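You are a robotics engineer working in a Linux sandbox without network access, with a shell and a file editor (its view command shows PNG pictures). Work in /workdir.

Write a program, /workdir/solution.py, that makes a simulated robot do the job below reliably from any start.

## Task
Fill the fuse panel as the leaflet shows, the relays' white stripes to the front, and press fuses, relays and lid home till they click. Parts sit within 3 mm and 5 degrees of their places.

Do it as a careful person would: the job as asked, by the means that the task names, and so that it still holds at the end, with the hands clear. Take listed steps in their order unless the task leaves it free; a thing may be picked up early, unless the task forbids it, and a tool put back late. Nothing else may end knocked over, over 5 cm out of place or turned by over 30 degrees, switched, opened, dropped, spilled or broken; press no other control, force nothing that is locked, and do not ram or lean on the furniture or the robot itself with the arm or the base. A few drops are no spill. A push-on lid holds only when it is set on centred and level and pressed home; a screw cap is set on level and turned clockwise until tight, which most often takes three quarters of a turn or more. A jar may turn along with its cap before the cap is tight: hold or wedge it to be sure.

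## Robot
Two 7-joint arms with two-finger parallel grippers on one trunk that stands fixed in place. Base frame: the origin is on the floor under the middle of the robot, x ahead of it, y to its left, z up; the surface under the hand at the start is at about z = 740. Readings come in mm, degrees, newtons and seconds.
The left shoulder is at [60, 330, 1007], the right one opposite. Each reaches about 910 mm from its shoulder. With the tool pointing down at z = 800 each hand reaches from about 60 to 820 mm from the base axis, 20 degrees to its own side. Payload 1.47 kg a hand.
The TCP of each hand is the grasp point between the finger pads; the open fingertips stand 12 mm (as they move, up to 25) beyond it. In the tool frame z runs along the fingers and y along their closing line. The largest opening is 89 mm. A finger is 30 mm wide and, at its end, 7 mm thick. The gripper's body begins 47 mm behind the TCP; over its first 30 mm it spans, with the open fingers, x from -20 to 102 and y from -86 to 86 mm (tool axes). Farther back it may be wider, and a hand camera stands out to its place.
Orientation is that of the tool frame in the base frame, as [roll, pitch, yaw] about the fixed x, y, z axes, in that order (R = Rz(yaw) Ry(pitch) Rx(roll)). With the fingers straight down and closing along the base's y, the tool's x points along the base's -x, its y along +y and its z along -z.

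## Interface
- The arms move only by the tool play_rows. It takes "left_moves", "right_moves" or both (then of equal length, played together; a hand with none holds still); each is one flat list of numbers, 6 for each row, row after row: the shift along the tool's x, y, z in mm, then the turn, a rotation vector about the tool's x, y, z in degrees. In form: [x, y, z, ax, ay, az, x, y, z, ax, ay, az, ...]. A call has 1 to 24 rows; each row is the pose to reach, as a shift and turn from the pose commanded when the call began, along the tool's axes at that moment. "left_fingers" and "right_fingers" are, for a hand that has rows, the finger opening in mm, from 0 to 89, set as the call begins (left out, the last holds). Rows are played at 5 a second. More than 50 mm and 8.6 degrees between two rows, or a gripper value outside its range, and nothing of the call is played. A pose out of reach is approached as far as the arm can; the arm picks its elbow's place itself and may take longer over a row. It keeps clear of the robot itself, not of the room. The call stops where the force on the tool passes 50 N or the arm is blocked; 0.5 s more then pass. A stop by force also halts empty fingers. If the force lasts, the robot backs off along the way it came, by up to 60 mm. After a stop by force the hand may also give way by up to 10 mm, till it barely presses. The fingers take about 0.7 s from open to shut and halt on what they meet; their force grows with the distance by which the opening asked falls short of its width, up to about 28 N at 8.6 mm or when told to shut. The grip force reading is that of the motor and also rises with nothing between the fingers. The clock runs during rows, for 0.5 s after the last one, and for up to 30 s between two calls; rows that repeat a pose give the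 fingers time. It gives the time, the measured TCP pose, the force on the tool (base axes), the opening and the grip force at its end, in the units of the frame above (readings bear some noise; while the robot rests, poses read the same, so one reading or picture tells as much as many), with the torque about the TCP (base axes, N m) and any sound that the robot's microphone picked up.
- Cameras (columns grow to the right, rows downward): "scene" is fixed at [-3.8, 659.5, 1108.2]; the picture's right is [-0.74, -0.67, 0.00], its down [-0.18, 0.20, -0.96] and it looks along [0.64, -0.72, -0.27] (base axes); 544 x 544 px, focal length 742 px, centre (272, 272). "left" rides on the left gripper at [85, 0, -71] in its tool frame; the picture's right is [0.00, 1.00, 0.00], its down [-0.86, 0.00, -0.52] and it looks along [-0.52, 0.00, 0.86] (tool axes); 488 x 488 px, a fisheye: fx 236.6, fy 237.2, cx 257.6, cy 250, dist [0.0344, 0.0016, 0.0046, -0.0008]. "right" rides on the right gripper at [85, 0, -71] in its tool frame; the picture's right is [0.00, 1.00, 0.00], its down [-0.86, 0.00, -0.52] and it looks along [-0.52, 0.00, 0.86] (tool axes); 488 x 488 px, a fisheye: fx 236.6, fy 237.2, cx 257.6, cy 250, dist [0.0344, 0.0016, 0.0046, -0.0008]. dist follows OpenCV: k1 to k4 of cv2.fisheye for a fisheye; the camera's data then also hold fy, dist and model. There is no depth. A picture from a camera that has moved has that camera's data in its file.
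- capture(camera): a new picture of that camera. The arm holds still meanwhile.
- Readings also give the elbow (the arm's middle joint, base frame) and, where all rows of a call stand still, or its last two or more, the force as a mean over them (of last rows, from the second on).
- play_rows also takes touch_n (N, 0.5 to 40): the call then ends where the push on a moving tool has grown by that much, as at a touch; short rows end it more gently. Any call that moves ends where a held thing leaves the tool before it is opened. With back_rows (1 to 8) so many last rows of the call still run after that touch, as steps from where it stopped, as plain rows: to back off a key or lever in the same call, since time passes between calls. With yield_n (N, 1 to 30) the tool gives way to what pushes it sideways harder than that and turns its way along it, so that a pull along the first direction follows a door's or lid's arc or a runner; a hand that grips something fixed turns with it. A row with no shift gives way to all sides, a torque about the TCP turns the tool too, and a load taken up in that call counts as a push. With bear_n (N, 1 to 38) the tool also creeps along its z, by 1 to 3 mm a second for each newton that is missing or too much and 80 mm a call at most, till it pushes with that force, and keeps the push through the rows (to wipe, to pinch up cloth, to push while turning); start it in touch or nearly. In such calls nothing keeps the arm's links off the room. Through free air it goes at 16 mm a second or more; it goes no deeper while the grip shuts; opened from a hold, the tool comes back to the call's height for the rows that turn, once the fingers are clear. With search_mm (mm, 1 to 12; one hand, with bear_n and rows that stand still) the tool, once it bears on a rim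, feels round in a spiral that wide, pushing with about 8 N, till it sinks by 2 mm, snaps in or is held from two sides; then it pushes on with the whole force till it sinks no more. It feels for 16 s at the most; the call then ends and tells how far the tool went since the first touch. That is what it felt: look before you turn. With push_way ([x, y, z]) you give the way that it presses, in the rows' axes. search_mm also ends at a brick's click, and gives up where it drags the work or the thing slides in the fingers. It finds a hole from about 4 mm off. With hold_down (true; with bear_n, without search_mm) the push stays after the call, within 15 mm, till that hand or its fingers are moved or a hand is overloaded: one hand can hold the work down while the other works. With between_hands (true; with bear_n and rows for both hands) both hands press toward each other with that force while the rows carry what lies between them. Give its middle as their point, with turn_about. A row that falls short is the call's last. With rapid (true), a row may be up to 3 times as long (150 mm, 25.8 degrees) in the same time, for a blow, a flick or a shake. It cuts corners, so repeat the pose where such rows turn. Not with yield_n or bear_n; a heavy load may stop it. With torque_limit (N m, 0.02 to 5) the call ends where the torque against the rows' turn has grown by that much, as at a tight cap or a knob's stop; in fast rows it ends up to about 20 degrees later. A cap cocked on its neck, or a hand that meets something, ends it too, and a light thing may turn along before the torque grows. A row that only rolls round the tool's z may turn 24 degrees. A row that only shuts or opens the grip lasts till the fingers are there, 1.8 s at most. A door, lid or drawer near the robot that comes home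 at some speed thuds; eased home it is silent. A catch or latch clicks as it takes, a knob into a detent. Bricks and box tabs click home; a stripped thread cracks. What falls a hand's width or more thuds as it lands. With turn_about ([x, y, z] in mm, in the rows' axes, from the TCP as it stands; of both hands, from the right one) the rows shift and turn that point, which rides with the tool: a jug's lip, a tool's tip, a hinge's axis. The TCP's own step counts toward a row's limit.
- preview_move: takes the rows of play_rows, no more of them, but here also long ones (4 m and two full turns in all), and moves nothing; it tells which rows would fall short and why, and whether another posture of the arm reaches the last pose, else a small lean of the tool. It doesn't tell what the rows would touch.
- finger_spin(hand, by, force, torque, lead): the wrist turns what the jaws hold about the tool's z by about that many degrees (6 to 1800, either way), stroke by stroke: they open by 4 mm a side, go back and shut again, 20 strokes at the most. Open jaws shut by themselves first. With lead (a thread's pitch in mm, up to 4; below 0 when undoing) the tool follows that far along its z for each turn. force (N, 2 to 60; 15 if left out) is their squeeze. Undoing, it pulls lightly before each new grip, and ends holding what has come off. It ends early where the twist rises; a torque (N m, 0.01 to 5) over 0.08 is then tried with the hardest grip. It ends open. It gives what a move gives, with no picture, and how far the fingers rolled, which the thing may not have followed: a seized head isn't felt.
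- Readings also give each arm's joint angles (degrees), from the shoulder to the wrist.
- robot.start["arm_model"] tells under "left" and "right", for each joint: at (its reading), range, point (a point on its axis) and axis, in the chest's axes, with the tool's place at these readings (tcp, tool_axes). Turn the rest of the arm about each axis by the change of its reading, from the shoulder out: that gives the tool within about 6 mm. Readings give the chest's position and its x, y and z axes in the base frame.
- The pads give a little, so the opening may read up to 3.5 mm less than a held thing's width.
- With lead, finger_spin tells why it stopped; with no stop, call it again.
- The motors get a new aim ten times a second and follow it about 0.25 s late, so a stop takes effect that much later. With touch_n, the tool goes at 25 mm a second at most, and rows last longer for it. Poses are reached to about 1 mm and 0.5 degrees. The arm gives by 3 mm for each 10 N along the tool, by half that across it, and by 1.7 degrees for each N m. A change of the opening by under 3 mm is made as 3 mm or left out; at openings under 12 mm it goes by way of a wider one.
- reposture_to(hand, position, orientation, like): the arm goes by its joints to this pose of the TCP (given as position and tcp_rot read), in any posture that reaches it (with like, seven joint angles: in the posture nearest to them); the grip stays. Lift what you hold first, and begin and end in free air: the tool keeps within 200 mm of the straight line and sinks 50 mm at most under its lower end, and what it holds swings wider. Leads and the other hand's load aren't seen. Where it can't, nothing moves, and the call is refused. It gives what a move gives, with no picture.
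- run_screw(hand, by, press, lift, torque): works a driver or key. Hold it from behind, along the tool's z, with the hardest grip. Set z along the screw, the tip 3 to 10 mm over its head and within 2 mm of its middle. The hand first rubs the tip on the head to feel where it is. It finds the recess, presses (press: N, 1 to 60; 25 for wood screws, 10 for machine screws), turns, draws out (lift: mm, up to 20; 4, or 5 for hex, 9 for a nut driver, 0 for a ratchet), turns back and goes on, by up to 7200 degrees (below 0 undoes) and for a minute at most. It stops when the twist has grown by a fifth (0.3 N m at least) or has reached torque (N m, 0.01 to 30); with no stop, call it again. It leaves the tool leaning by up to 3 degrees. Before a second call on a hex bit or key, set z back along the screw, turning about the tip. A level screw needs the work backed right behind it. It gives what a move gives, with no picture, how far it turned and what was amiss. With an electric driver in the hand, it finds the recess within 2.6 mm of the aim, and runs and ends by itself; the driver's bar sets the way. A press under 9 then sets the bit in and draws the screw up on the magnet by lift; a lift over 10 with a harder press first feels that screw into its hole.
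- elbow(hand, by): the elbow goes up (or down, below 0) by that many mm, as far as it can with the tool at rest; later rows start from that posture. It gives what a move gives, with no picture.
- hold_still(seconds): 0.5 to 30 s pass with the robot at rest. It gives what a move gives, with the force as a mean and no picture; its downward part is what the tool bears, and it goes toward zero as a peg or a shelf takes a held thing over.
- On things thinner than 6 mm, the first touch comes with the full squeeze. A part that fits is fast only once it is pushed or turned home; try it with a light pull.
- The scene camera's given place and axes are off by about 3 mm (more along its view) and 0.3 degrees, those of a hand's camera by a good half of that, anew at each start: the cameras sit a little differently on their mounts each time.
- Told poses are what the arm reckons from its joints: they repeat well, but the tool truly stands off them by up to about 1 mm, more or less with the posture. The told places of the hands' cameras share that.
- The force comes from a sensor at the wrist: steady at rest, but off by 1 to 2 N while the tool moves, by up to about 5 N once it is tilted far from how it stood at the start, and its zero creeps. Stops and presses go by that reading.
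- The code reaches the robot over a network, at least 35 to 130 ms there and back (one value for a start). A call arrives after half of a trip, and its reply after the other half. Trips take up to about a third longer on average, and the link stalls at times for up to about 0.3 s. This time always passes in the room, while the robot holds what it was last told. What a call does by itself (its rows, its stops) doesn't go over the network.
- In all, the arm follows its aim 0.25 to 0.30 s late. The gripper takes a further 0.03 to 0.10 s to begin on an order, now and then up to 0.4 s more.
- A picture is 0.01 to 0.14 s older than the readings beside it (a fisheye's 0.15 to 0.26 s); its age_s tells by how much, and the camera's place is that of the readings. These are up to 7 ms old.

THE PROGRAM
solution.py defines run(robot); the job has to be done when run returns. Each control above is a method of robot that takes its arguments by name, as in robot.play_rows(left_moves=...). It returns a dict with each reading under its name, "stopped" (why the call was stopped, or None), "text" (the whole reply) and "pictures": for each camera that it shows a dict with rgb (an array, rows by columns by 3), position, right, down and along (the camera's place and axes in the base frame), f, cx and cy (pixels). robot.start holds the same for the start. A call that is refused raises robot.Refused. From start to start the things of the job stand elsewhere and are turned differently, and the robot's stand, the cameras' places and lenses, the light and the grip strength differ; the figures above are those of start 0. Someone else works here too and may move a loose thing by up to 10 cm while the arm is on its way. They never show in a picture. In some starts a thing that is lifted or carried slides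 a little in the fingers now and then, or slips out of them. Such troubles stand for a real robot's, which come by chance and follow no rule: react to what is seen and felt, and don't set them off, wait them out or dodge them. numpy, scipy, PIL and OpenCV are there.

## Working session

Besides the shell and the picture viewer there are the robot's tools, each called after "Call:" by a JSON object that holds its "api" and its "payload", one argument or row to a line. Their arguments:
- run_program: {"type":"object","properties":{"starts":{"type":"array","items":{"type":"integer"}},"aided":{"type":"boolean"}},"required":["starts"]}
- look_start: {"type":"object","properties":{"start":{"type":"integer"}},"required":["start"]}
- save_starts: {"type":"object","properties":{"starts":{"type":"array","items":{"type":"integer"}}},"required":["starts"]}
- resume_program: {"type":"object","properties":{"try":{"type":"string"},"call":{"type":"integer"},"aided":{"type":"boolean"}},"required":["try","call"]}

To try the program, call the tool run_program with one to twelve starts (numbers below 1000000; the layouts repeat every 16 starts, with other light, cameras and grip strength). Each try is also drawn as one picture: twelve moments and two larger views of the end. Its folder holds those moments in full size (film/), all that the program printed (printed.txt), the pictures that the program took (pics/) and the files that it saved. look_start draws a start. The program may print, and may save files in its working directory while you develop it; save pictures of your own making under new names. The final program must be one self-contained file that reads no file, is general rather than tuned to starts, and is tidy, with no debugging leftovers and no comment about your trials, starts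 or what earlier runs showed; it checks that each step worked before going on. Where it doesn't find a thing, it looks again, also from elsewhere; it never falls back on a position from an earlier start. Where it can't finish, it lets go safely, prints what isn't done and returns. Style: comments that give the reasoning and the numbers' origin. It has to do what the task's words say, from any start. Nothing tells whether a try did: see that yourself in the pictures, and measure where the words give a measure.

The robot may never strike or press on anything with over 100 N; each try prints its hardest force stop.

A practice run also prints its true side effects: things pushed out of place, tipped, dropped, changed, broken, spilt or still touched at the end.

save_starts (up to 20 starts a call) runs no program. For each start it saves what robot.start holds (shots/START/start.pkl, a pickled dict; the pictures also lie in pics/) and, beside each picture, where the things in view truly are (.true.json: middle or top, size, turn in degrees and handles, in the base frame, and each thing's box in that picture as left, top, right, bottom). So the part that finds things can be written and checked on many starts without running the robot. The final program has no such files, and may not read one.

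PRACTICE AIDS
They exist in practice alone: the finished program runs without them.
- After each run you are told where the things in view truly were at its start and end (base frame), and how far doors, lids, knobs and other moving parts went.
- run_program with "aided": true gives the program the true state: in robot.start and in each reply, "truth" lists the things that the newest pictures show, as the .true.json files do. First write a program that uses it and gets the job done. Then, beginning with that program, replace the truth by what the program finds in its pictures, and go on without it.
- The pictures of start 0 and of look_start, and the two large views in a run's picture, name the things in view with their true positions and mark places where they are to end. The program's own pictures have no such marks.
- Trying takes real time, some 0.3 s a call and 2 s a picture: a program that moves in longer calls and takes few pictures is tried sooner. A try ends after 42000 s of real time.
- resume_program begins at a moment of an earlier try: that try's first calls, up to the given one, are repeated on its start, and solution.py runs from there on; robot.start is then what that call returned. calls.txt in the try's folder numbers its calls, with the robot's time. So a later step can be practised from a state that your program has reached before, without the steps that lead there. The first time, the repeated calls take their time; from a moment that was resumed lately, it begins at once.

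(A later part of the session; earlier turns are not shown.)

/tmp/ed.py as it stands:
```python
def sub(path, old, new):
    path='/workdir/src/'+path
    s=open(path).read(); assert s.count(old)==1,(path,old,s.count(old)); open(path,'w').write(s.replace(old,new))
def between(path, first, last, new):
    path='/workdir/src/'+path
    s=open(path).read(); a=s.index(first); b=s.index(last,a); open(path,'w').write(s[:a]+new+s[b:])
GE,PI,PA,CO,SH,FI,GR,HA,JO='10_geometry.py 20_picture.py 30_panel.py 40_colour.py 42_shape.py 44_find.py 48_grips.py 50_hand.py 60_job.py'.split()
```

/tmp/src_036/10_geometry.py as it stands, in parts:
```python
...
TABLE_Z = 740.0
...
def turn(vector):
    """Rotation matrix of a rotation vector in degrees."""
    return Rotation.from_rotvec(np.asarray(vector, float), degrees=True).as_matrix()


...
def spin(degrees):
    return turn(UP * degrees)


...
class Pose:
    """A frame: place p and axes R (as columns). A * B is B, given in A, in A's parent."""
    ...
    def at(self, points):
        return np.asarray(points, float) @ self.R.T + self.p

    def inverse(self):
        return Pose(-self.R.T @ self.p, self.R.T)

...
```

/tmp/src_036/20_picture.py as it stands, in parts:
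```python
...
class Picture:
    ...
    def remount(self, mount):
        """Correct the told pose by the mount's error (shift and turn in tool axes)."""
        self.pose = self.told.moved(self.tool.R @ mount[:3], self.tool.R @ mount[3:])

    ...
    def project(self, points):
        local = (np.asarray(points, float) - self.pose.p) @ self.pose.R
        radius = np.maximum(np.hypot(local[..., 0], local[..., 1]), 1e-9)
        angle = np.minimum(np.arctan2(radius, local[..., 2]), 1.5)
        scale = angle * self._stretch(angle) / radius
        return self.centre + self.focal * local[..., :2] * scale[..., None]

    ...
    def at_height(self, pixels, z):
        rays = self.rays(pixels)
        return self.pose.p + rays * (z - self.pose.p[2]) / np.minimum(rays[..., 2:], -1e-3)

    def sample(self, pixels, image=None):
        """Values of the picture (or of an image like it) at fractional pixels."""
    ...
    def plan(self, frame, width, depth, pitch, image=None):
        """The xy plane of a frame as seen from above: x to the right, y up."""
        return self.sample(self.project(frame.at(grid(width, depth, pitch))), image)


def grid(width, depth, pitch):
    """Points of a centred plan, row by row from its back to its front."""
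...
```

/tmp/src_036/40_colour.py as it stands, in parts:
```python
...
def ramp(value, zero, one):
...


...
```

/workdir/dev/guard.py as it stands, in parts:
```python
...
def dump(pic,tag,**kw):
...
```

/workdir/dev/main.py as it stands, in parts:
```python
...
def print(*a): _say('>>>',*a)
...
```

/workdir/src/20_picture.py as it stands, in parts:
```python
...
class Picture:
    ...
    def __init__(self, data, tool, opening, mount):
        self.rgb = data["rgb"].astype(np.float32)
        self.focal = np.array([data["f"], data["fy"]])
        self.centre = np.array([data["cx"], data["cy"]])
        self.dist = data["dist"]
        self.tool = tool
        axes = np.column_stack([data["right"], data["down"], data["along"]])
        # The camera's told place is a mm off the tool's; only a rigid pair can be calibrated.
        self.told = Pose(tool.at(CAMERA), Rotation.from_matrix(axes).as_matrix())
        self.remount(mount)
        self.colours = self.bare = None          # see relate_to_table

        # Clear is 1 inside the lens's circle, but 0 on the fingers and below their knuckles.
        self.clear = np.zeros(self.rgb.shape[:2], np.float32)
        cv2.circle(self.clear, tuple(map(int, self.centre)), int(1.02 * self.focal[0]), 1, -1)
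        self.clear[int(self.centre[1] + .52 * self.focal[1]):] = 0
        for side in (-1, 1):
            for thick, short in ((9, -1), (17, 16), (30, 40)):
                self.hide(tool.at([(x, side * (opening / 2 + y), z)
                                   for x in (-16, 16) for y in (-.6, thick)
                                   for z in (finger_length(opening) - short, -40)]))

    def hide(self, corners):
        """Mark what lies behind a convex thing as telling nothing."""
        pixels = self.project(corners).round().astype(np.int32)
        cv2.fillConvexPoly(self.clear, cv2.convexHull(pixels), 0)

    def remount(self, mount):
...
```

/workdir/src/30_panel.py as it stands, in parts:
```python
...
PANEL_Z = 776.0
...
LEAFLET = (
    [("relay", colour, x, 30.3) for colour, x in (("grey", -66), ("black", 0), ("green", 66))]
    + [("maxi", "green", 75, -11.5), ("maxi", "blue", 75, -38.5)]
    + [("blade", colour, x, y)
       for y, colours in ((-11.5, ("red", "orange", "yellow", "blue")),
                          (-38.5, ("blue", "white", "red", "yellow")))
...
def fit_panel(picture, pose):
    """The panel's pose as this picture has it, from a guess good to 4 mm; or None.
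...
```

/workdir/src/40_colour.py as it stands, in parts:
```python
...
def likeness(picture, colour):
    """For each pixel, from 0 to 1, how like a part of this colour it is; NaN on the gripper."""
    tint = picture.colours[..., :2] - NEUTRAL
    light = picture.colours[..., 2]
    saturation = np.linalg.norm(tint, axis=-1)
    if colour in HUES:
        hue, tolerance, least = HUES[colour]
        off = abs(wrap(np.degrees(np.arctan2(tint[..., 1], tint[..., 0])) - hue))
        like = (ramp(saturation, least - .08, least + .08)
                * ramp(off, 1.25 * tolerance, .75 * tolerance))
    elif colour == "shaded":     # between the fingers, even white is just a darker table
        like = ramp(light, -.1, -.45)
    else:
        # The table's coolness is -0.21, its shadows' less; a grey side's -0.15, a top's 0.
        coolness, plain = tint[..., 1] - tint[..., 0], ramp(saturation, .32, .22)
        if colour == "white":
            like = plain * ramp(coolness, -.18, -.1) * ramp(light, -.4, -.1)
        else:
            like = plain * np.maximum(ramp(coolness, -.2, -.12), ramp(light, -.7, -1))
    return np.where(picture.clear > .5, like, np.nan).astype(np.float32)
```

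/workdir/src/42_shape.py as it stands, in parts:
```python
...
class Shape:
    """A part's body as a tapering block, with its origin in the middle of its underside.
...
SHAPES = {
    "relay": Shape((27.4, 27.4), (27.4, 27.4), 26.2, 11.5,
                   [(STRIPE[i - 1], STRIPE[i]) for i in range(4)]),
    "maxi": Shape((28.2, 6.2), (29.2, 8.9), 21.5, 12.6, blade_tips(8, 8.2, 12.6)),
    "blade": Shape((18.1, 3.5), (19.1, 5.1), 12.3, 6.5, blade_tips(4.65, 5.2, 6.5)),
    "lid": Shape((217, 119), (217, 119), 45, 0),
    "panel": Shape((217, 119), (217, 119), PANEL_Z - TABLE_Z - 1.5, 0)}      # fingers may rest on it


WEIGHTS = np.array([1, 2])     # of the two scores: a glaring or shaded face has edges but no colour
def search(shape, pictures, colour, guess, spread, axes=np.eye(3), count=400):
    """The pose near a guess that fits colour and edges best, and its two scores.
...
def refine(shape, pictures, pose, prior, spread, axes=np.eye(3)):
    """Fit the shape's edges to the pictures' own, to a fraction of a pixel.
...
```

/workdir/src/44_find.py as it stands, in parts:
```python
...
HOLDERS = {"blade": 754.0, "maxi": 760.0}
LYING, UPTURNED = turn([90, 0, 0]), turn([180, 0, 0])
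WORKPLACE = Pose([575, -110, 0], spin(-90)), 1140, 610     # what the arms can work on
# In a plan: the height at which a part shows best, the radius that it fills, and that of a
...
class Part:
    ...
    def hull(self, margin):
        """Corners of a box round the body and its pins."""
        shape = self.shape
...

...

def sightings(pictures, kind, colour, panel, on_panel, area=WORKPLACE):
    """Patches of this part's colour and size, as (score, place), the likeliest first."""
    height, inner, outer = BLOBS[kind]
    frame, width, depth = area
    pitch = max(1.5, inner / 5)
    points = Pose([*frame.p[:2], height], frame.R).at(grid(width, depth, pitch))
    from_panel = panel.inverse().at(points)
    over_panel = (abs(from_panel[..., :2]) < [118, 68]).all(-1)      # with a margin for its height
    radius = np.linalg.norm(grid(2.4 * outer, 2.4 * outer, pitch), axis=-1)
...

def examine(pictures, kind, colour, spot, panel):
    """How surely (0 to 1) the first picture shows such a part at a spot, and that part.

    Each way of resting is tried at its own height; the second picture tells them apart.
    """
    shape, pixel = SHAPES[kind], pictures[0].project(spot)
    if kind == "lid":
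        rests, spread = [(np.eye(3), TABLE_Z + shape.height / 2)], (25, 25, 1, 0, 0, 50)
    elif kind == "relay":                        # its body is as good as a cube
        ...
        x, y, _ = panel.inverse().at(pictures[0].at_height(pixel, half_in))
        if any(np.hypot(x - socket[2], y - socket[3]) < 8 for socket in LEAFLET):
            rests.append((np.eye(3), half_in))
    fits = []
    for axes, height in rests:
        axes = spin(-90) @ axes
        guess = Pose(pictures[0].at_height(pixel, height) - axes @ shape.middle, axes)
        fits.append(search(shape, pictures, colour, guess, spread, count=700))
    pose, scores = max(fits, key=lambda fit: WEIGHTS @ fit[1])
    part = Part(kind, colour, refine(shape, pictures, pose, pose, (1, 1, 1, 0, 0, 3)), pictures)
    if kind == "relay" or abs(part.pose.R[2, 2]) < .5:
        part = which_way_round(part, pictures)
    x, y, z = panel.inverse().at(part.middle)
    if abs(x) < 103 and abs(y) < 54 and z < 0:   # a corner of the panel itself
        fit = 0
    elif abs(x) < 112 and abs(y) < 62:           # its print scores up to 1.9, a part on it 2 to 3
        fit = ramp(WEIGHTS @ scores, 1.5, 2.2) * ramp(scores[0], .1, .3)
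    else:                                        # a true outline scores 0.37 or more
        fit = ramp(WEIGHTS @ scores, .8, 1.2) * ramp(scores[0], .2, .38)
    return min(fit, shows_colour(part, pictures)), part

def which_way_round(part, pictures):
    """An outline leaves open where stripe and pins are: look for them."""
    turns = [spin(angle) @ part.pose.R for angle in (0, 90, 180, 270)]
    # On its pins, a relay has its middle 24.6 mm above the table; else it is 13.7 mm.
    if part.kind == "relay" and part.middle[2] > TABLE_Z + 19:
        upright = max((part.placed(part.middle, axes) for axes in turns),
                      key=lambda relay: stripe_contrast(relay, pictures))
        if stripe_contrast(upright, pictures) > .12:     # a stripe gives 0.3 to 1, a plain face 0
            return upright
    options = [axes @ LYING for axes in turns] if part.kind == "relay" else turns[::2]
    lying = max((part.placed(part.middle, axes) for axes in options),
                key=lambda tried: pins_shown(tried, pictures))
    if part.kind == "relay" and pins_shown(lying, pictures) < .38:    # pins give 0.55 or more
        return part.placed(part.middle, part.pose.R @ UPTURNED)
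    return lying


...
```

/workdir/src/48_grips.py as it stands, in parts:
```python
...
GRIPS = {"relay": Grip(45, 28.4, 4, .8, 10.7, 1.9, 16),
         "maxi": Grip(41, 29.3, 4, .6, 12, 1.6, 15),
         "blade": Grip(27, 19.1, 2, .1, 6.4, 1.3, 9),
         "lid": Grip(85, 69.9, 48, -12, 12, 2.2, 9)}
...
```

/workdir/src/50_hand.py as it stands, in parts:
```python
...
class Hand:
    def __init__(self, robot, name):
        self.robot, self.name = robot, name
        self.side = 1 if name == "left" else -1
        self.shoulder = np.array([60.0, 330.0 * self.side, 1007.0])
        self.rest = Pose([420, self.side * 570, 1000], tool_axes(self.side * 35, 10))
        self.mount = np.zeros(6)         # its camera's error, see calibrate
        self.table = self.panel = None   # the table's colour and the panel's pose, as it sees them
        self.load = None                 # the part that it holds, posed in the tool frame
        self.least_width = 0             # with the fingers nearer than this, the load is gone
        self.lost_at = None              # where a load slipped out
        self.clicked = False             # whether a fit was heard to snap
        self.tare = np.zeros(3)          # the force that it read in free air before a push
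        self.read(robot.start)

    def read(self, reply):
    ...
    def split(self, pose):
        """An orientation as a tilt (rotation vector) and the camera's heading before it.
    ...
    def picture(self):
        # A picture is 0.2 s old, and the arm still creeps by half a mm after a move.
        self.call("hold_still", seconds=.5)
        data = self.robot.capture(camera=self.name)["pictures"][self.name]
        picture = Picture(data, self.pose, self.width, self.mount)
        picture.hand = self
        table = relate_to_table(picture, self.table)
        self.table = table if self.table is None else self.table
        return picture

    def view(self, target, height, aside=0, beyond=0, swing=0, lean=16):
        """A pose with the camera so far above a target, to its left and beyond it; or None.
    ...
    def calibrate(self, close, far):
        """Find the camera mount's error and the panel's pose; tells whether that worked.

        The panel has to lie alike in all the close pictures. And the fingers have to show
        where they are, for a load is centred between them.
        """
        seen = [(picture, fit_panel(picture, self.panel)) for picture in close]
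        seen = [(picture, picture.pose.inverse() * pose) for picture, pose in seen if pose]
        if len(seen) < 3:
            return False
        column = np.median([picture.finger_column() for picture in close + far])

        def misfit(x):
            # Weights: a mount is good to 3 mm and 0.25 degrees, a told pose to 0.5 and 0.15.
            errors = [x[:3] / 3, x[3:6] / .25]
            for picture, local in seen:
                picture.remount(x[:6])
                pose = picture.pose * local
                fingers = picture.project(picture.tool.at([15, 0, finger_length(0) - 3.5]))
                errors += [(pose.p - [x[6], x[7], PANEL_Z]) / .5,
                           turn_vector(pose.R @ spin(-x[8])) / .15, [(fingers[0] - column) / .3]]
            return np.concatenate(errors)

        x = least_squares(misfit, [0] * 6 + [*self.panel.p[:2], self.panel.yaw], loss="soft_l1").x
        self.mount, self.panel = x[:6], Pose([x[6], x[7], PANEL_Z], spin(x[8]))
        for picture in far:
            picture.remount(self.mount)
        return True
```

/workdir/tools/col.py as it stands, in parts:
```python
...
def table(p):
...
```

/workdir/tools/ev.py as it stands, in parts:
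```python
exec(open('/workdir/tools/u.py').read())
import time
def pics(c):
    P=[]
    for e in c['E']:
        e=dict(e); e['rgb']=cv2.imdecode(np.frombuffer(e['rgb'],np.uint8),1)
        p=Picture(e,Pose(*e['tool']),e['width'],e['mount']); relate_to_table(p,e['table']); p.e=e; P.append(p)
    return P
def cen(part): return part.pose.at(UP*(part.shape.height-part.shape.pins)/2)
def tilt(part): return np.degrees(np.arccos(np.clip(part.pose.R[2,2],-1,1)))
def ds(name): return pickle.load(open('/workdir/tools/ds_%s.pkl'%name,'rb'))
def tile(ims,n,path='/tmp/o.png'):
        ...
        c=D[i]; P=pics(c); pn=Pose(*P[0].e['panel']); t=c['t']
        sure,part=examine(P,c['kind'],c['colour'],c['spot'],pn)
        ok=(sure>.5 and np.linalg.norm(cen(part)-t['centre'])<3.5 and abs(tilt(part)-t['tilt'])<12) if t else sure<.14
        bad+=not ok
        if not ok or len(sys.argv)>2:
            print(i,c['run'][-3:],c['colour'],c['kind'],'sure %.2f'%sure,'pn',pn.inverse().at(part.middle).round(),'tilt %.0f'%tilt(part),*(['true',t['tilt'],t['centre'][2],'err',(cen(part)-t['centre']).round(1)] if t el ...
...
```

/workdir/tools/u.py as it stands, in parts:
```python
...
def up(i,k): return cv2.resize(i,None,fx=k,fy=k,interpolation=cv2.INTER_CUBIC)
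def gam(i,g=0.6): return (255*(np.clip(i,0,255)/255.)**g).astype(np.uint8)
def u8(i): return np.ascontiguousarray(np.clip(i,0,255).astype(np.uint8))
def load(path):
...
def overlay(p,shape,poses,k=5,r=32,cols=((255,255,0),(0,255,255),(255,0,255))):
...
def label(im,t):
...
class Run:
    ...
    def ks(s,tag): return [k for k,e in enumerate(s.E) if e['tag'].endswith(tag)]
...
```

View /tmp/o.png

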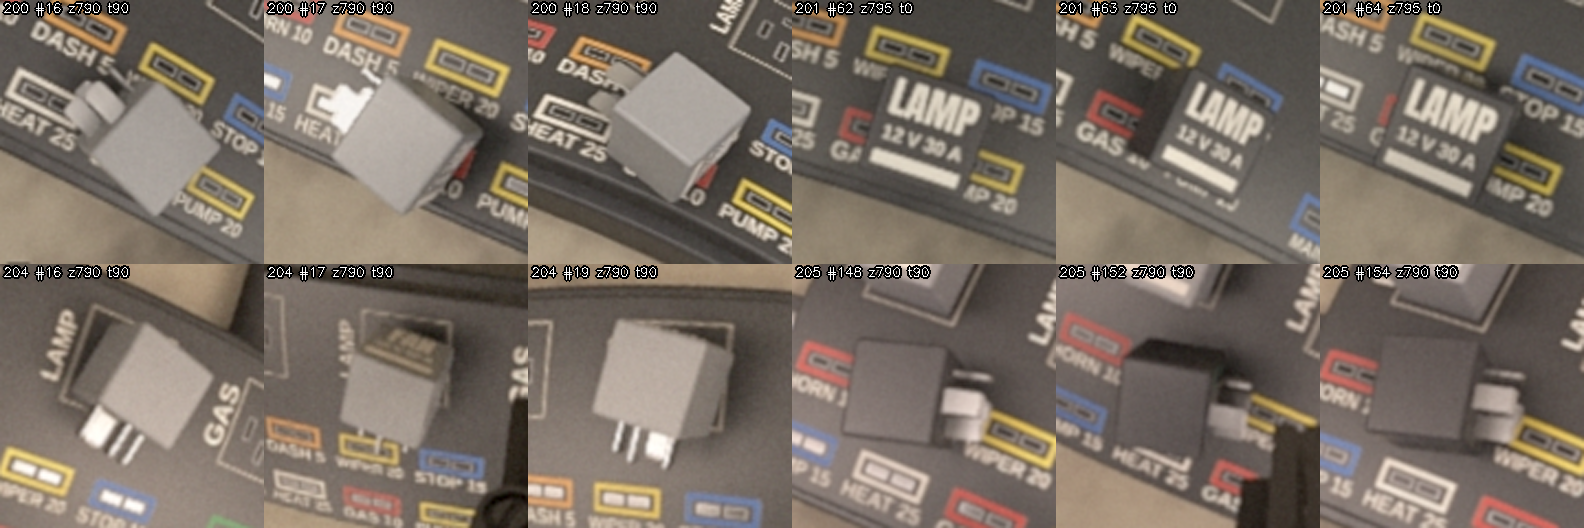

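```bash
cd /workdir; cat > /tmp/v.py <<'EOF'
__name__='x'; exec(open('/workdir/tools/ev.py').read())
ims=[]
for n in ('036_start100','036_start101','036_start102','036_start103','036_start105','036_start107'):
    R=Run(n); ks=[k for k,e in enumerate(R.E) if e['tag'].endswith('prepare') and e['hand']=='right']
    p=R[ks[2]]; pn=Pose(*R.E[ks[-1]+2]['panel'])
    im=u8(p.plan(pn*Pose([0,45,-25]),400,290,.75)); ims.append(label(gam(im,.8),n[9:]+' %s'%pn.p[:2].round()))
    del R
tile(ims,3)
R=Run('038_start201'); print([ (t['name'],t['centre'],t['size']) for t in R.E[178]['truth'] if 'fuse' not in t['name'] or 'panel' in t['name']])
tile([label(overlay(R[k],SHAPES['relay'],[Pose([806,-192,740])],k=3,r=70),'%d'%k) for k in (178,179,180)],3,'/tmp/o2.png')
EOF
python3 /tmp/v.py
```

```text
[('grey relay', [720.0, -64.0, 784.0], [28.0, 28.0, 38.0]), ('black relay', [656.0, -129.0, 795.0], [28.0, 28.0, 38.0]), ('green relay', [637.0, -342.0, 754.0], [28.0, 28.0, 38.0]), ('panel lid', [768.0, -441.0, 772.0], [217.0, 119.0, 64.0]), ('leaflet', [1007.0, -254.0, 873.0], [420.0, 193.0, 265.0])]
```

View /tmp/o.png

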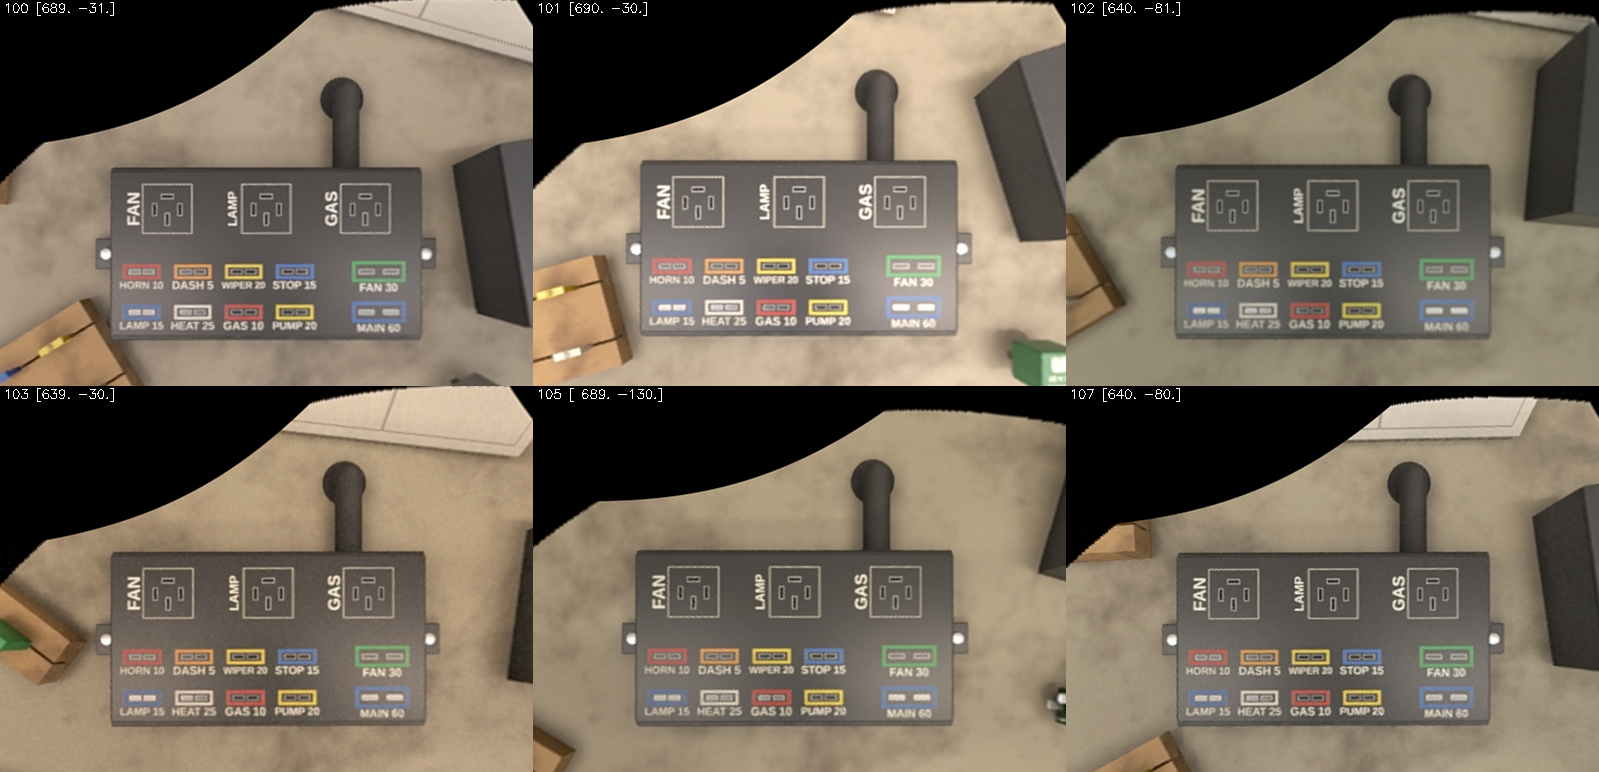

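View /tmp/o2.png

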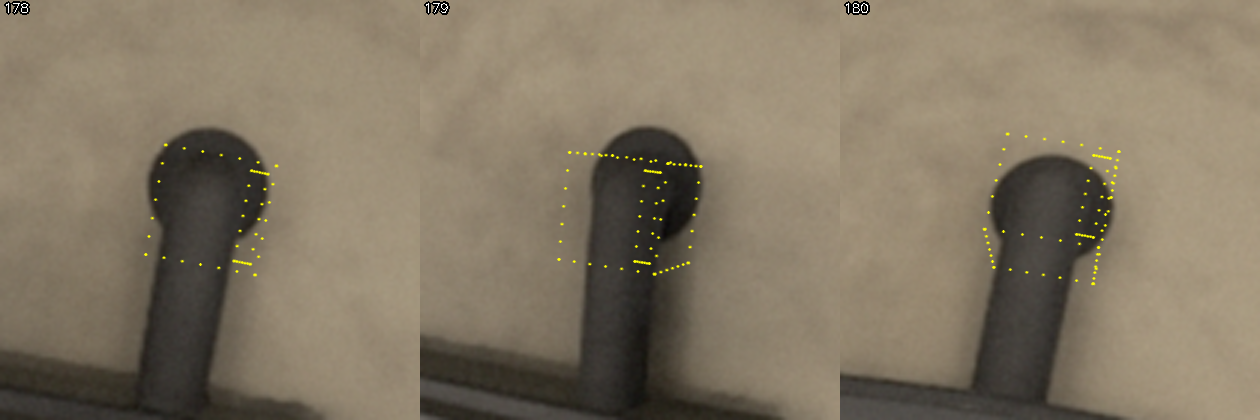

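```bash
cd /workdir; cat > /tmp/v.py <<'EOF'
import json,glob
for d in sorted(glob.glob('shots/*'),key=lambda s:int(s.split('/')[1]))[:20]:
    T={}
    for f in glob.glob(d+'/**/*.true.json',recursive=True):
        j=json.load(open(f)); j=j if isinstance(j,list) else j.get('things',j)
        for t in j: T[t['name']]=t
    g=lambda n:next((t for k,t in T.items() if n in k),None)
    l,p,lid=g('leaflet'),g('fuse panel'),g('lid')
    print(d,*[(t['centre'],t['yaw']) if t else None for t in (l,p,lid)])
print(list(T))
EOF
python3 /tmp/v.py; cat > /tmp/v2.py <<'EOF'
__name__='x'; exec(open('/workdir/tools/ev.py').read())
for d in sorted(glob.glob('/workdir/runs/036*')+glob.glob('/workdir/runs/038*')):
    with open(d+'/P.pkl','rb') as f:
        T={}
        for i in range(14):
            e=pickle.load(f)
            for t in e['truth']: T[t['name']]=t
    print(d[-3:],int(d[-3:])%16,e['panel'][0].round(),[(T[k]['centre'],T[k]['yaw']) for k in ('leaflet','panel lid') if k in T])
EOF
python3 /tmp/v2.py
```

```text
shots/0 None None ([714.0, -313.0, 772.0], -92.0)
shots/1 None None ([781.0, -336.0, 772.0], -109.0)
shots/2 None None ([658.0, -505.0, 772.0], -98.0)
shots/3 None None ([708.0, -272.0, 772.0], -85.0)
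shots/4 None None ([719.0, -295.0, 772.0], -81.0)
shots/5 None None ([784.0, -288.0, 772.0], -72.0)
shots/6 None None ([714.0, -343.0, 772.0], -95.0)
shots/7 None None ([652.0, -334.0, 772.0], -98.0)
shots/8 None None ([699.0, -419.0, 772.0], -119.0)
shots/9 None None ([768.0, -441.0, 772.0], -106.0)
shots/10 None None ([716.0, -285.0, 772.0], -77.0)
shots/11 None None ([692.0, -354.0, 772.0], -82.0)
shots/12 None None ([748.0, -508.0, 772.0], -69.0)
shots/13 None None ([761.0, -362.0, 772.0], -34.0)
shots/14 None None ([686.0, -327.0, 772.0], -104.0)
shots/15 None None ([716.0, -316.0, 772.0], -91.0)
['grey relay', 'black relay', 'green relay', 'green maxi fuse', 'blue maxi fuse', 'red blade fuse', 'orange blade fuse', 'yellow blade fuse', 'blue blade fuse', 'white blade fuse', 'panel lid', 'long fuse holder']
100 4 [689. -31. 776.] [([984.0, -74.0, 873.0], -106.0), ([719.0, -295.0, 772.0], -81.0)]
101 5 [690. -30. 776.] [([784.0, -288.0, 772.0], -72.0)]
102 6 [640. -81. 776.] [([931.0, -127.0, 873.0], -100.0), ([714.0, -343.0, 772.0], -95.0)]
103 7 [639. -30. 776.] [([900.0, -26.0, 873.0], -97.0), ([652.0, -334.0, 772.0], -98.0)]
104 8 [ 640. -130.  776.] [([911.0, -21.0, 873.0], -86.0), ([699.0, -419.0, 772.0], -119.0)]
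105 9 [ 689. -130.  776.] [([1007.0, -254.0, 873.0], -96.0), ([768.0, -441.0, 772.0], -106.0)]
106 10 [689. -29. 776.] [([996.0, -31.0, 873.0], -73.0), ([716.0, -285.0, 772.0], -77.0)]
107 11 [640. -80. 776.] [([889.0, -13.0, 873.0], -89.0), ([692.0, -354.0, 772.0], -82.0)]
200 8 [ 640. -129.  776.] [([911.0, -21.0, 873.0], -86.0), ([699.0, -419.0, 772.0], -119.0)]
201 9 [ 690. -130.  776.] [([1007.0, -254.0, 873.0], -96.0), ([768.0, -441.0, 772.0], -106.0)]
202 10 [689. -30. 776.] [([996.0, -31.0, 873.0], -73.0), ([716.0, -285.0, 772.0], -77.0)]
203 11 [639. -80. 776.] [([889.0, -13.0, 873.0], -89.0), ([692.0, -354.0, 772.0], -82.0)]
204 12 [ 689. -179.  776.] [([1012.0, -272.0, 873.0], -101.0), ([748.0, -508.0, 772.0], -69.0)]
205 13 [640. -80. 776.] [([761.0, -362.0, 772.0], -34.0)]
206 14 [640. -30. 776.] [([909.0, -12.0, 873.0], -89.0), ([686.0, -327.0, 772.0], -104.0)]
207 15 [689. -29. 776.] [([955.0, -109.0, 873.0], -75.0), ([716.0, -316.0, 772.0], -91.0)]
```

```bash
cd /workdir; cp -r src /tmp/src_038; cat > /tmp/proto.py <<'EOF'
__name__='x'; exec(open('/workdir/tools/ev.py').read())
SZ=(260,160,1)
def marks(picture,panel):
    value=np.log(picture.plan(panel,*SZ).max(-1).clip(0)+6)
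    top=(abs(grid(*SZ)[...,:2])<[103,53]).all(-1)
    ground=cv2.morphologyEx(value,cv2.MORPH_OPEN,np.ones((6,6)))
    return top*ramp(value-ground,.2,.45), top*ramp(ground-np.median(ground[top]),.35,.65)
def strange(picture,panel,ref):
    now,solid=marks(picture,panel)
    wn,wr=(cv2.dilate(i,np.ones((3,3))) for i in (now,ref))
    changed=cv2.GaussianBlur((now-wr).clip(0)+(ref-wn).clip(0)+solid,(0,0),3)
    same=cv2.GaussianBlur(np.minimum(ref,wn),(0,0),3)
    return changed/(changed+same+.04)
ims=[]
for n,ks in (('038_start200',(16,17,18)),('038_start201',(62,63,64)),('038_start204',(16,17,19)),('038_start205',(148,152,154))):
    R=Run(n); hand=R.E[ks[0]]['hand']; pn=Pose(*R.E[ks[0]]['panel'])
    C=[R[k] for k in range(14) if R.E[k]['tag']=='prepare' and R.E[k]['hand']==hand]
    for p in C: p.remount(R.E[ks[0]]['mount'])
    ref=np.median([marks(p,pn)[0] for p in C],0); print(len(C))
    for k in ks:
        p=R[k]; a=gam(p.plan(pn,*SZ),.8); s=strange(p,pn,ref)
        ims+=[a,u8(np.dstack([255*s,255*s,255*ref]))]
    del R
tile(ims,6)
EOF
python3 /tmp/proto.py
```

```text
4
4
4
4
```

View /tmp/o.png

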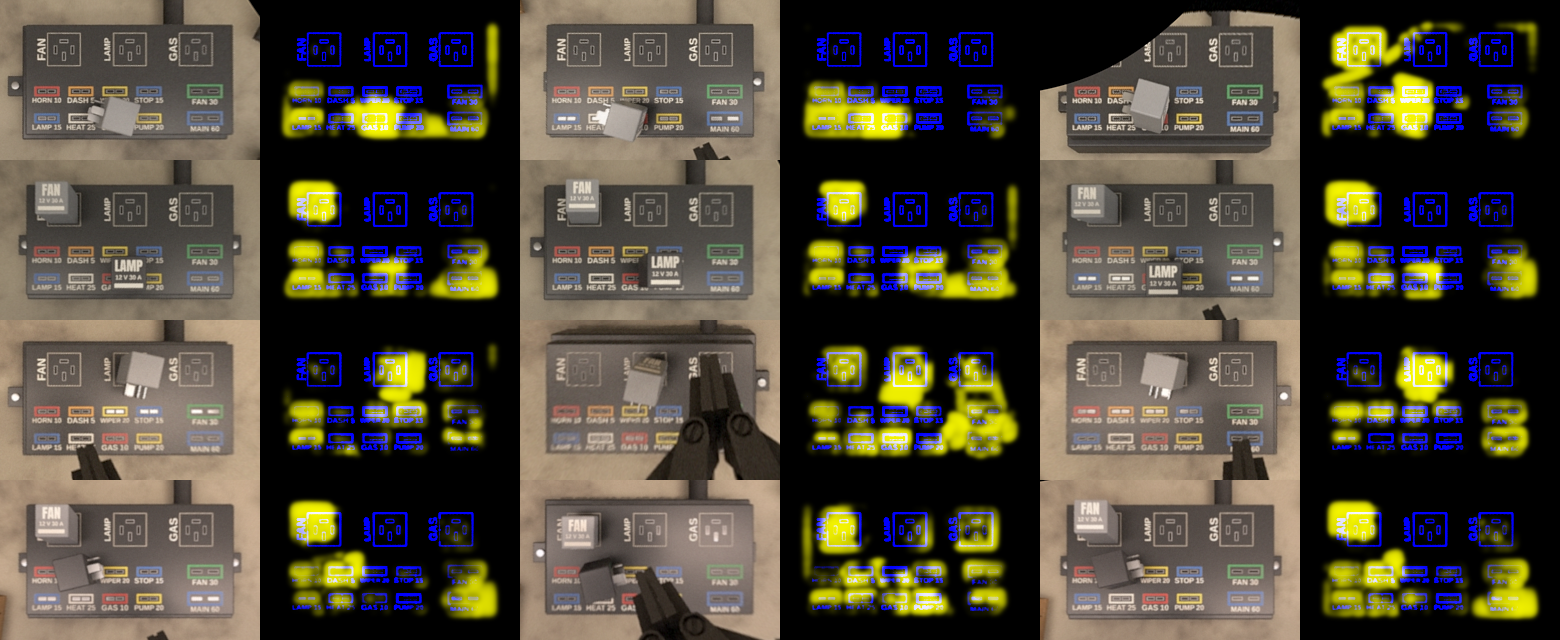

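```bash
cd /workdir; cat > /tmp/proto.py <<'EOF'
__name__='x'; exec(open('/workdir/tools/ev.py').read())
SZ=(204,104,1)
def top(picture,panel):
    panel=fit_panel(picture,panel) or panel
    plan=cv2.GaussianBlur(picture.plan(panel,*SZ),(0,0),1.2)
    return plan, picture.plan(panel,*SZ,picture.clear)
def strange(picture,panel,ref):
    now,clear=top(picture,panel)
    d=(now-ref)*clear[...,None]
    glare=cv2.medianBlur(np.clip(d+128,0,255).astype(np.uint8),61)-128.
    contrast=np.percentile(ref[...,1],97)-np.median(ref[...,1])
    off=abs(d-glare).max(-1)/contrast*clear
    return ramp(cv2.morphologyEx(off,cv2.MORPH_CLOSE,np.ones((7,7))),.2,.45),off
ims=[]
for n,ks in (('038_start200',(16,17,18)),('038_start201',(62,63,64)),('038_start204',(16,17,19)),('038_start205',(148,152,154))):
    R=Run(n); hand=R.E[ks[0]]['hand']; pn=Pose(*R.E[ks[0]]['panel'])
    C=[R[k] for k in range(14) if R.E[k]['tag']=='prepare' and R.E[k]['hand']==hand]
    for p in C: p.remount(R.E[ks[0]]['mount'])
    ref=np.median([top(p,pn)[0] for p in C],0)
    for k in ks:
        p=R[k]; a=gam(p.plan(pn,*SZ),.8); s,off=strange(p,pn,ref)
        ims+=[a,u8(np.dstack([255*s,255*s,255*off]))]
    del R
tile([up(i,1.3) for i in ims],6)
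EOF
python3 /tmp/proto.py
```

```text
(no output)
```

View /tmp/o.png

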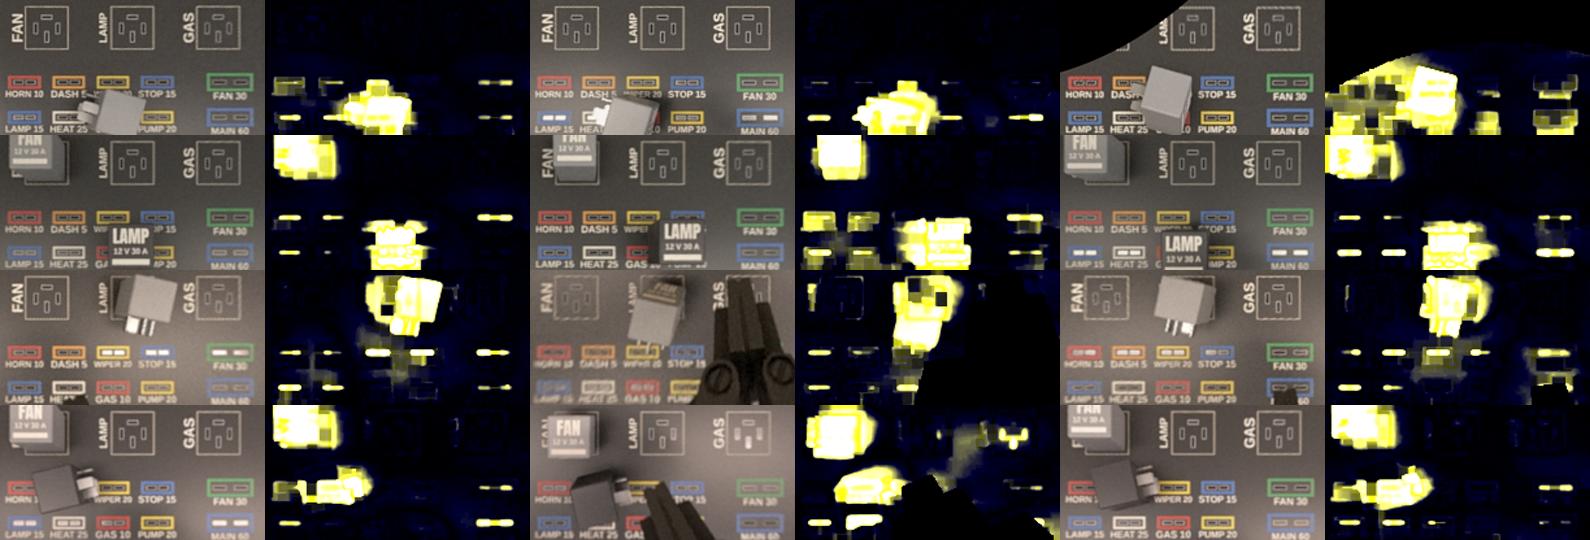

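```bash
cd /workdir; cat > /tmp/e.py <<'EOF'
exec(open('/tmp/ed.py').read())
sub(PI,'''        self.colours = self.bare = None          # see relate_to_table
''','''        self.colours = self.bare = None          # see relate_to_table
        self.loose = 1.0                         # see discount_panel
''')
sub(PI,'''    def hide(self, corners):
        """Mark what lies behind a convex thing as telling nothing."""
        pixels = self.project(corners).round().astype(np.int32)
        cv2.fillConvexPoly(self.clear, cv2.convexHull(pixels), 0)
''','''    def silhouette(self, corners):
        """The pixels that a convex thing covers. The lens bends its edges, so add their middles."""
        pixels = self.project((corners[:, None] + corners) / 2).reshape(-1, 2)
        mask = np.zeros(self.clear.shape, np.uint8)
        return cv2.fillConvexPoly(mask, cv2.convexHull(pixels.round().astype(np.int32)), 1) > 0

    def hide(self, corners):
        """Mark what lies behind a convex thing as telling nothing."""
        self.clear[self.silhouette(corners)] = 0
''')
sub(CO,'''    return np.where(picture.clear > .5, like, np.nan).astype(np.float32)''','''        like = like * picture.loose
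    return np.where(picture.clear > .5, like, np.nan).astype(np.float32)''')
sub(SH,'''    "panel": Shape((217, 119), (217, 119), PANEL_Z - TABLE_Z - 1.5, 0)}      # fingers may rest on it
''','''    "panel": Shape((217, 119), (217, 119), PANEL_Z - TABLE_Z - 1.5, 0),      # fingers may rest on it
    "cable": Shape((34, 76), (22, 66), 28, 0)}
''')
sub(FI,'''LYING, UPTURNED = turn([90, 0, 0]), turn([180, 0, 0])
''','''LYING, UPTURNED, ON_END = turn([90, 0, 0]), turn([180, 0, 0]), turn([0, 90, 0])
''')
sub(FI,'''def sightings(''','''def fixtures(panel):
    """The panel's body, and the cable that leaves it at the back and dives into the table."""
    return [Part(kind, "black", panel * Pose([x, y, TABLE_Z - PANEL_Z]))
            for kind, x, y in (("panel", 0, 0), ("cable", 60, 96))]


def panel_top(picture, panel):
    """A plan of the panel's top with 1 mm cells, where it is clear, and the pose that it was taken at."""
    panel = fit_panel(picture, panel) or panel
    return (cv2.GaussianBlur(picture.plan(panel, 204, 104, 1), (0, 0), 1.2),
            picture.plan(panel, 204, 104, 1, picture.clear)[..., None], panel)


def discount_panel(picture, panel, empty):
    """Grey, black and white parts look like the panel, so on it only what has changed counts.

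    empty is the plan of its top from before the work. Glare adds a smooth sheen to that.
    """
    plan, clear, seen = panel_top(picture, panel)
    change = (plan - empty) * clear
    sheen = cv2.medianBlur(np.clip(change + 128, 0, 255).astype(np.uint8), 61) - 128.0
    contrast = np.percentile(empty[..., 1], 97) - np.median(empty[..., 1])
    change = cv2.morphologyEx(abs((change - sheen) * clear).max(-1), cv2.MORPH_CLOSE, np.ones((7, 7)))
    covered = np.any([picture.silhouette(fixture.hull(1)) for fixture in fixtures(panel)], 0)
    rows, columns = np.nonzero(covered)
    cells = seen.inverse().at(picture.at_height(np.column_stack([columns, rows]), seen.p[2]))[:, :2] * [1, -1]
    picture.loose = np.ones(covered.shape)
    picture.loose[covered] = np.where(
        (abs(cells) < [101, 51]).all(1), picture.sample(cells + [101.5, 51.5], ramp(change / contrast, .2, .45)),
        ramp(picture.colours[covered, 2], -.6, -.3))         # its walls are darker than that


def sightings(''')
between(FI,'''    pose, scores = max(fits, key=lambda fit: WEIGHTS @ fit[1])''','''    x, y, z = panel.inverse().at(part.middle)''','''    pose, scores = max(fits, key=merit)
    gain, askew = 0, 0
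    if kind != "lid":
        middle = pose.at(shape.middle)
        free = max((search(shape, pictures, colour, Pose(middle - axes @ shape.middle, axes),
                           (3, 3, 4, 18, 18, 55), count=1500)
                    for axes in (np.eye(3), LYING, ON_END) * 2), key=merit)
        gain = merit(free) - WEIGHTS @ scores
        askew = np.degrees(np.arccos(np.clip(abs(free[0].R[2]) @ abs(pose.R[2]) if kind != "relay" else abs(free[0].R[2]).max(), 0, 1)))
        if gain > .15 and askew > 9:
            pose, scores = free
    part = Part(kind, colour, refine(shape, pictures, pose, pose, (1, 1, 1, 0, 0, 3)), pictures)
    if kind == "relay" or abs(part.pose.R[2, 2]) < .99:
        part = which_way_round(part, pictures)
    part.note = 'gain %.2f askew %.0f sc %.2f %.2f' % (gain, askew, scores[0], WEIGHTS @ scores)
''')
sub(FI,'''def examine(''','''def merit(fit):
    return WEIGHTS @ fit[1]


def examine(''')
sub(FI,'''    options = [axes @ LYING for axes in turns] if part.kind == "relay" else turns[::2]
''','''    options = [axes @ LYING for axes in turns] if part.kind == "relay" else [part.pose.R, part.pose.R @ UPTURNED]
''')
sub(FI,'''for axes in (np.eye(3), LYING, ON_END) * 2), key=merit)''','''for axes in (spin(yaw) @ rest for yaw in (0, 90) for rest in (np.eye(3), LYING, ON_END))), key=merit)''')
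sub(HA,'''        self.table = table if self.table is None else self.table
''','''        self.table = table if self.table is None else self.table
        if self.empty is not None:
            discount_panel(picture, self.panel, self.empty)
''')
sub(HA,'''        self.load = None                 # the part''','''        self.empty = None                # a plan of the empty panel's top
        self.load = None                 # the part''')
sub(HA,'''        for picture in far:
            picture.remount(self.mount)
''','''        for picture in close + far:
            picture.remount(self.mount)
        self.empty = np.median([panel_top(picture, self.panel)[0] for picture in close], 0)
        for picture in far:
            discount_panel(picture, self.panel, self.empty)
''')
EOF
python3 /tmp/e.py
cat > tools/ds3.py <<'EOF'
# adds the empty-panel plan to each case, and the on-panel relay cases
__name__='x'; exec(open('/workdir/tools/ev.py').read())
EM={}
def empty(n,hand):
    if (n,hand) not in EM:
        with open('/workdir/runs/%s/P.pkl'%n,'rb') as f: E=[pickle.load(f) for i in range(16)]
        for h in ('left','right'):
            C=[e for e in E if e['tag']=='prepare' and e['hand']==h]
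            import re
            l=[l for l in open('/workdir/runs/%s/trace.txt'%n) if 'calib True '+h in l][-1].split(h)[1].split(); v=np.array(l,float)
            P=pics(dict(E=[dict(e,mount=v[:6]) for e in C]),False); pn=Pose(v[6:9],spin(v[9]))
            EM[n,h]=np.median([panel_top(p,pn)[0] for p in P],0)
    return EM[n,hand]
for name in ('odd','usual','lying','neg'):
    D=ds(name)
    if name=='odd':
        D=[c for c in D if c['t']['centre'][2]<805 and not (c['kind']=='relay' and c['t']['centre'][2]>780)]
        for n,ks,col in (('038_start200',(16,17,18),'grey'),('038_start201',(62,63,64),'black'),('038_start204',(16,17,19),'grey'),('038_start205',(148,152,154),'black')):
            R=Run(n); t=next(t for t in R.E[ks[0]]['truth'] if t['name']==col+' relay')
            D.append(dict(run=n,ks=ks,E=[R.E[k] for k in ks],spot=None,kind='relay',colour=col,t=t)); del R
    for c in D: c['empty']=empty(c['run'],c['E'][0]['hand'])
    pickle.dump(D,open('/workdir/tools/ds_%s.pkl'%name,'wb')); print(name,len(D))
EOF
python3 - <<'EOF'
s=open('/workdir/tools/ev.py').read()
s=s.replace("def pics(c):","def pics(c,full=True):").replace("p.e=e; P.append(p)","p.e=e; P.append(p)\n        if full:\n            pn=Pose(*e['panel']); discount_panel(p,pn,c['empty'])\n            for kind,colour,x,y in LEAFLET[:LEAFLET.index(tuple(e['step']))]: p.hide(Part(kind,colour,pn*Pose([x,y,GRIPS[kind].seat])).hull(2))")
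s=s.replace("        sure,part=examine(","        if c['spot'] is None:\n            S=sightings(P[:1],c['kind'],c['colour'],pn,True,(Pose(t['centre'],spin(-90)),320,320)); print([(round(float(a),2),(b-t['centre'])[:2].round()) for a,b in S]); c['spot']=min(S,key=lambda s:np.linalg.norm(s[1]-t['centre']))[1]\n        sure,part=examine(")
s=s.replace("        if not ok or len(sys.argv)>2:","        if ok and 'V' in os.environ: print('   ok',i,c['kind'],t and t['tilt'],'%.2f'%sure,part.note)\n        if not ok or len(sys.argv)>2:").replace("import time","import time,os")
open('/workdir/tools/ev.py','w').write(s)
EOF
python3 tools/ds3.py; V=1 python3 tools/ev.py odd
```

```text
odd 42
usual 60
lying 60
neg 100
   ok 0 relay 180 0.77 gain -0.05 askew 3 sc 0.67 1.34
   ok 1 maxi 180 1.00 gain 0.14 askew 1 sc 0.75 2.02
   ok 2 maxi 90 1.00 gain -0.11 askew 1 sc 0.86 2.74
3 200 red blade sure 1.00 pn [-82. -12.  17.] tilt 132 true 3 787.0 err [ 2.5 -2.6  8.4] gain 0.23 askew 48 sc 0.54 2.42
4 200 orange blade sure 1.00 pn [-313. -153.  -20.] tilt 73 true 90 757.0 err [ 0.5  0.7 -1.9] gain 0.27 askew 18 sc 0.58 2.18
   ok 5 blade 90 1.00 gain 0.55 askew 90 sc 0.70 2.22
   ok 6 blade 90 1.00 gain 0.51 askew 85 sc 0.65 2.26
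   ok 7 blade 90 1.00 gain 0.53 askew 88 sc 0.62 2.33
   ok 8 maxi 180 1.00 gain 0.09 askew 3 sc 0.62 2.01
   ok 9 maxi 180 1.00 gain 0.04 askew 3 sc 0.77 2.19
10 202 red blade sure 1.00 pn [-26.  27.   1.] tilt 127 true 90 779.0 err [-0.6  1.1 -0.4] gain 0.42 askew 37 sc 0.51 2.34
   ok 11 blade 90 1.00 gain 0.27 askew 11 sc 0.48 2.11
   ok 12 blade 30 1.00 gain 0.81 askew 35 sc 0.72 2.90
   ok 13 blade 2 0.97 gain 0.06 askew 2 sc 0.55 2.18
14 202 red blade sure 1.00 pn [ -15. -155.  -34.] tilt 168 true 180 750.0 err [ 1.7  1.5 -4.8] gain 0.26 askew 12 sc 0.85 2.44
15 202 yellow blade sure 1.00 pn [ 19. -25.   3.] tilt 108 true 90 779.0 err [0.6 0.4 0.7] gain 0.17 askew 19 sc 0.57 2.65
   ok 16 maxi 90 1.00 gain 0.64 askew 87 sc 0.58 2.14
   ok 17 maxi 90 1.00 gain 0.73 askew 86 sc 0.56 2.14
   ok 18 blade 4 1.00 gain 0.16 askew 8 sc 0.43 2.20
   ok 19 blade 12 1.00 gain 0.52 askew 15 sc 0.77 2.46
   ok 20 relay 180 1.00 gain -0.05 askew 1 sc 0.61 2.08
   ok 21 maxi 52 1.00 gain 0.38 askew 37 sc 0.55 2.31
   ok 22 maxi 13 1.00 gain 0.72 askew 17 sc 0.68 2.29
23 205 grey relay sure 0.23 pn [ -61. -182.  -23.] tilt 180 true 180 759.0 err [-0.4 -0.4 -0. ] gain -0.05 askew 1 sc 0.52 1.19
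   ok 24 relay 180 1.00 gain -0.11 askew 1 sc 0.76 1.83
   ok 25 maxi 137 1.00 gain 0.76 askew 38 sc 0.67 2.32
26 206 grey relay sure 0.39 pn [-212. -180.  -24.] tilt 180 true 180 759.0 err [ 0.5 -0.6 -1.3] gain -0.11 askew 5 sc 0.52 1.29
   ok 27 maxi 90 1.00 gain 0.95 askew 89 sc 0.73 2.45
   ok 28 maxi 90 1.00 gain 1.01 askew 89 sc 0.71 2.47
   ok 29 maxi 90 1.00 gain 0.74 askew 87 sc 0.62 2.35
   ok 30 maxi 90 1.00 gain 0.84 askew 90 sc 0.62 2.36
   ok 31 maxi 90 1.00 gain 0.84 askew 89 sc 0.66 2.39
   ok 32 maxi 90 1.00 gain 0.63 askew 89 sc 0.54 2.22
33 207 orange blade sure 1.00 pn [-245.  -74.  -16.] tilt 0 true 180 764.0 err [-0.1  0.4 -7.7] gain 0.06 askew 7 sc 0.42 1.56
34 207 orange blade sure 0.00 pn [ -58. -118.  -30.] tilt 180 true 180 750.0 err [ 3.1  5.8 -0.8] gain 0.40 askew 0 sc 0.11 0.88
35 207 yellow blade sure 1.00 pn [-10. -20.   3.] tilt 111 true 90 779.0 err [-0.2  1.   0.9] gain 0.16 askew 21 sc 0.52 2.53
   ok 36 blade 90 1.00 gain 0.46 askew 88 sc 0.71 2.26
   ok 37 blade 90 1.00 gain 0.69 askew 88 sc 0.73 2.23
[(0.8, array([  0., -15.])), (0.49, array([31., 97.]))]
38 200 grey relay sure 0.13 pn [-19. -37.  14.] tilt 90 true 90 790.0 err [ 0.1  0.9 -0.3] gain 0.01 askew 2 sc 0.26 1.62
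[(0.91, array([-2., -2.])), (0.13, array([  31., -121.]))]
39 201 black relay sure 0.00 pn [ -1. -32.  20.] tilt 0 true 0 795.0 err [ 2.1 -0.5 -4.8] gain 0.10 askew 11 sc 0.29 1.45
[(0.73, array([  2., -20.])), (0.53, array([-22., 121.])), (0.14, array([ -66., -121.]))]
40 204 grey relay sure 0.07 pn [ 2. 28. 14.] tilt 90 true 90 790.0 err [-0.8  0.7 -0.1] gain -0.03 askew 3 sc 0.24 1.57
[(0.8, array([-2.,  0.])), (0.15, array([ 9., 75.])), (0.14, array([ -51., -114.])), (0.13, array([-90., 147.]))]
41 205 black relay sure 0.00 pn [-49. -14.  13.] tilt 90 true 90 790.0 err [-0.8 -0.9 -0.7] gain 0.21 askew 8 sc 0.20 1.06
bad 14 of 42 132s
```

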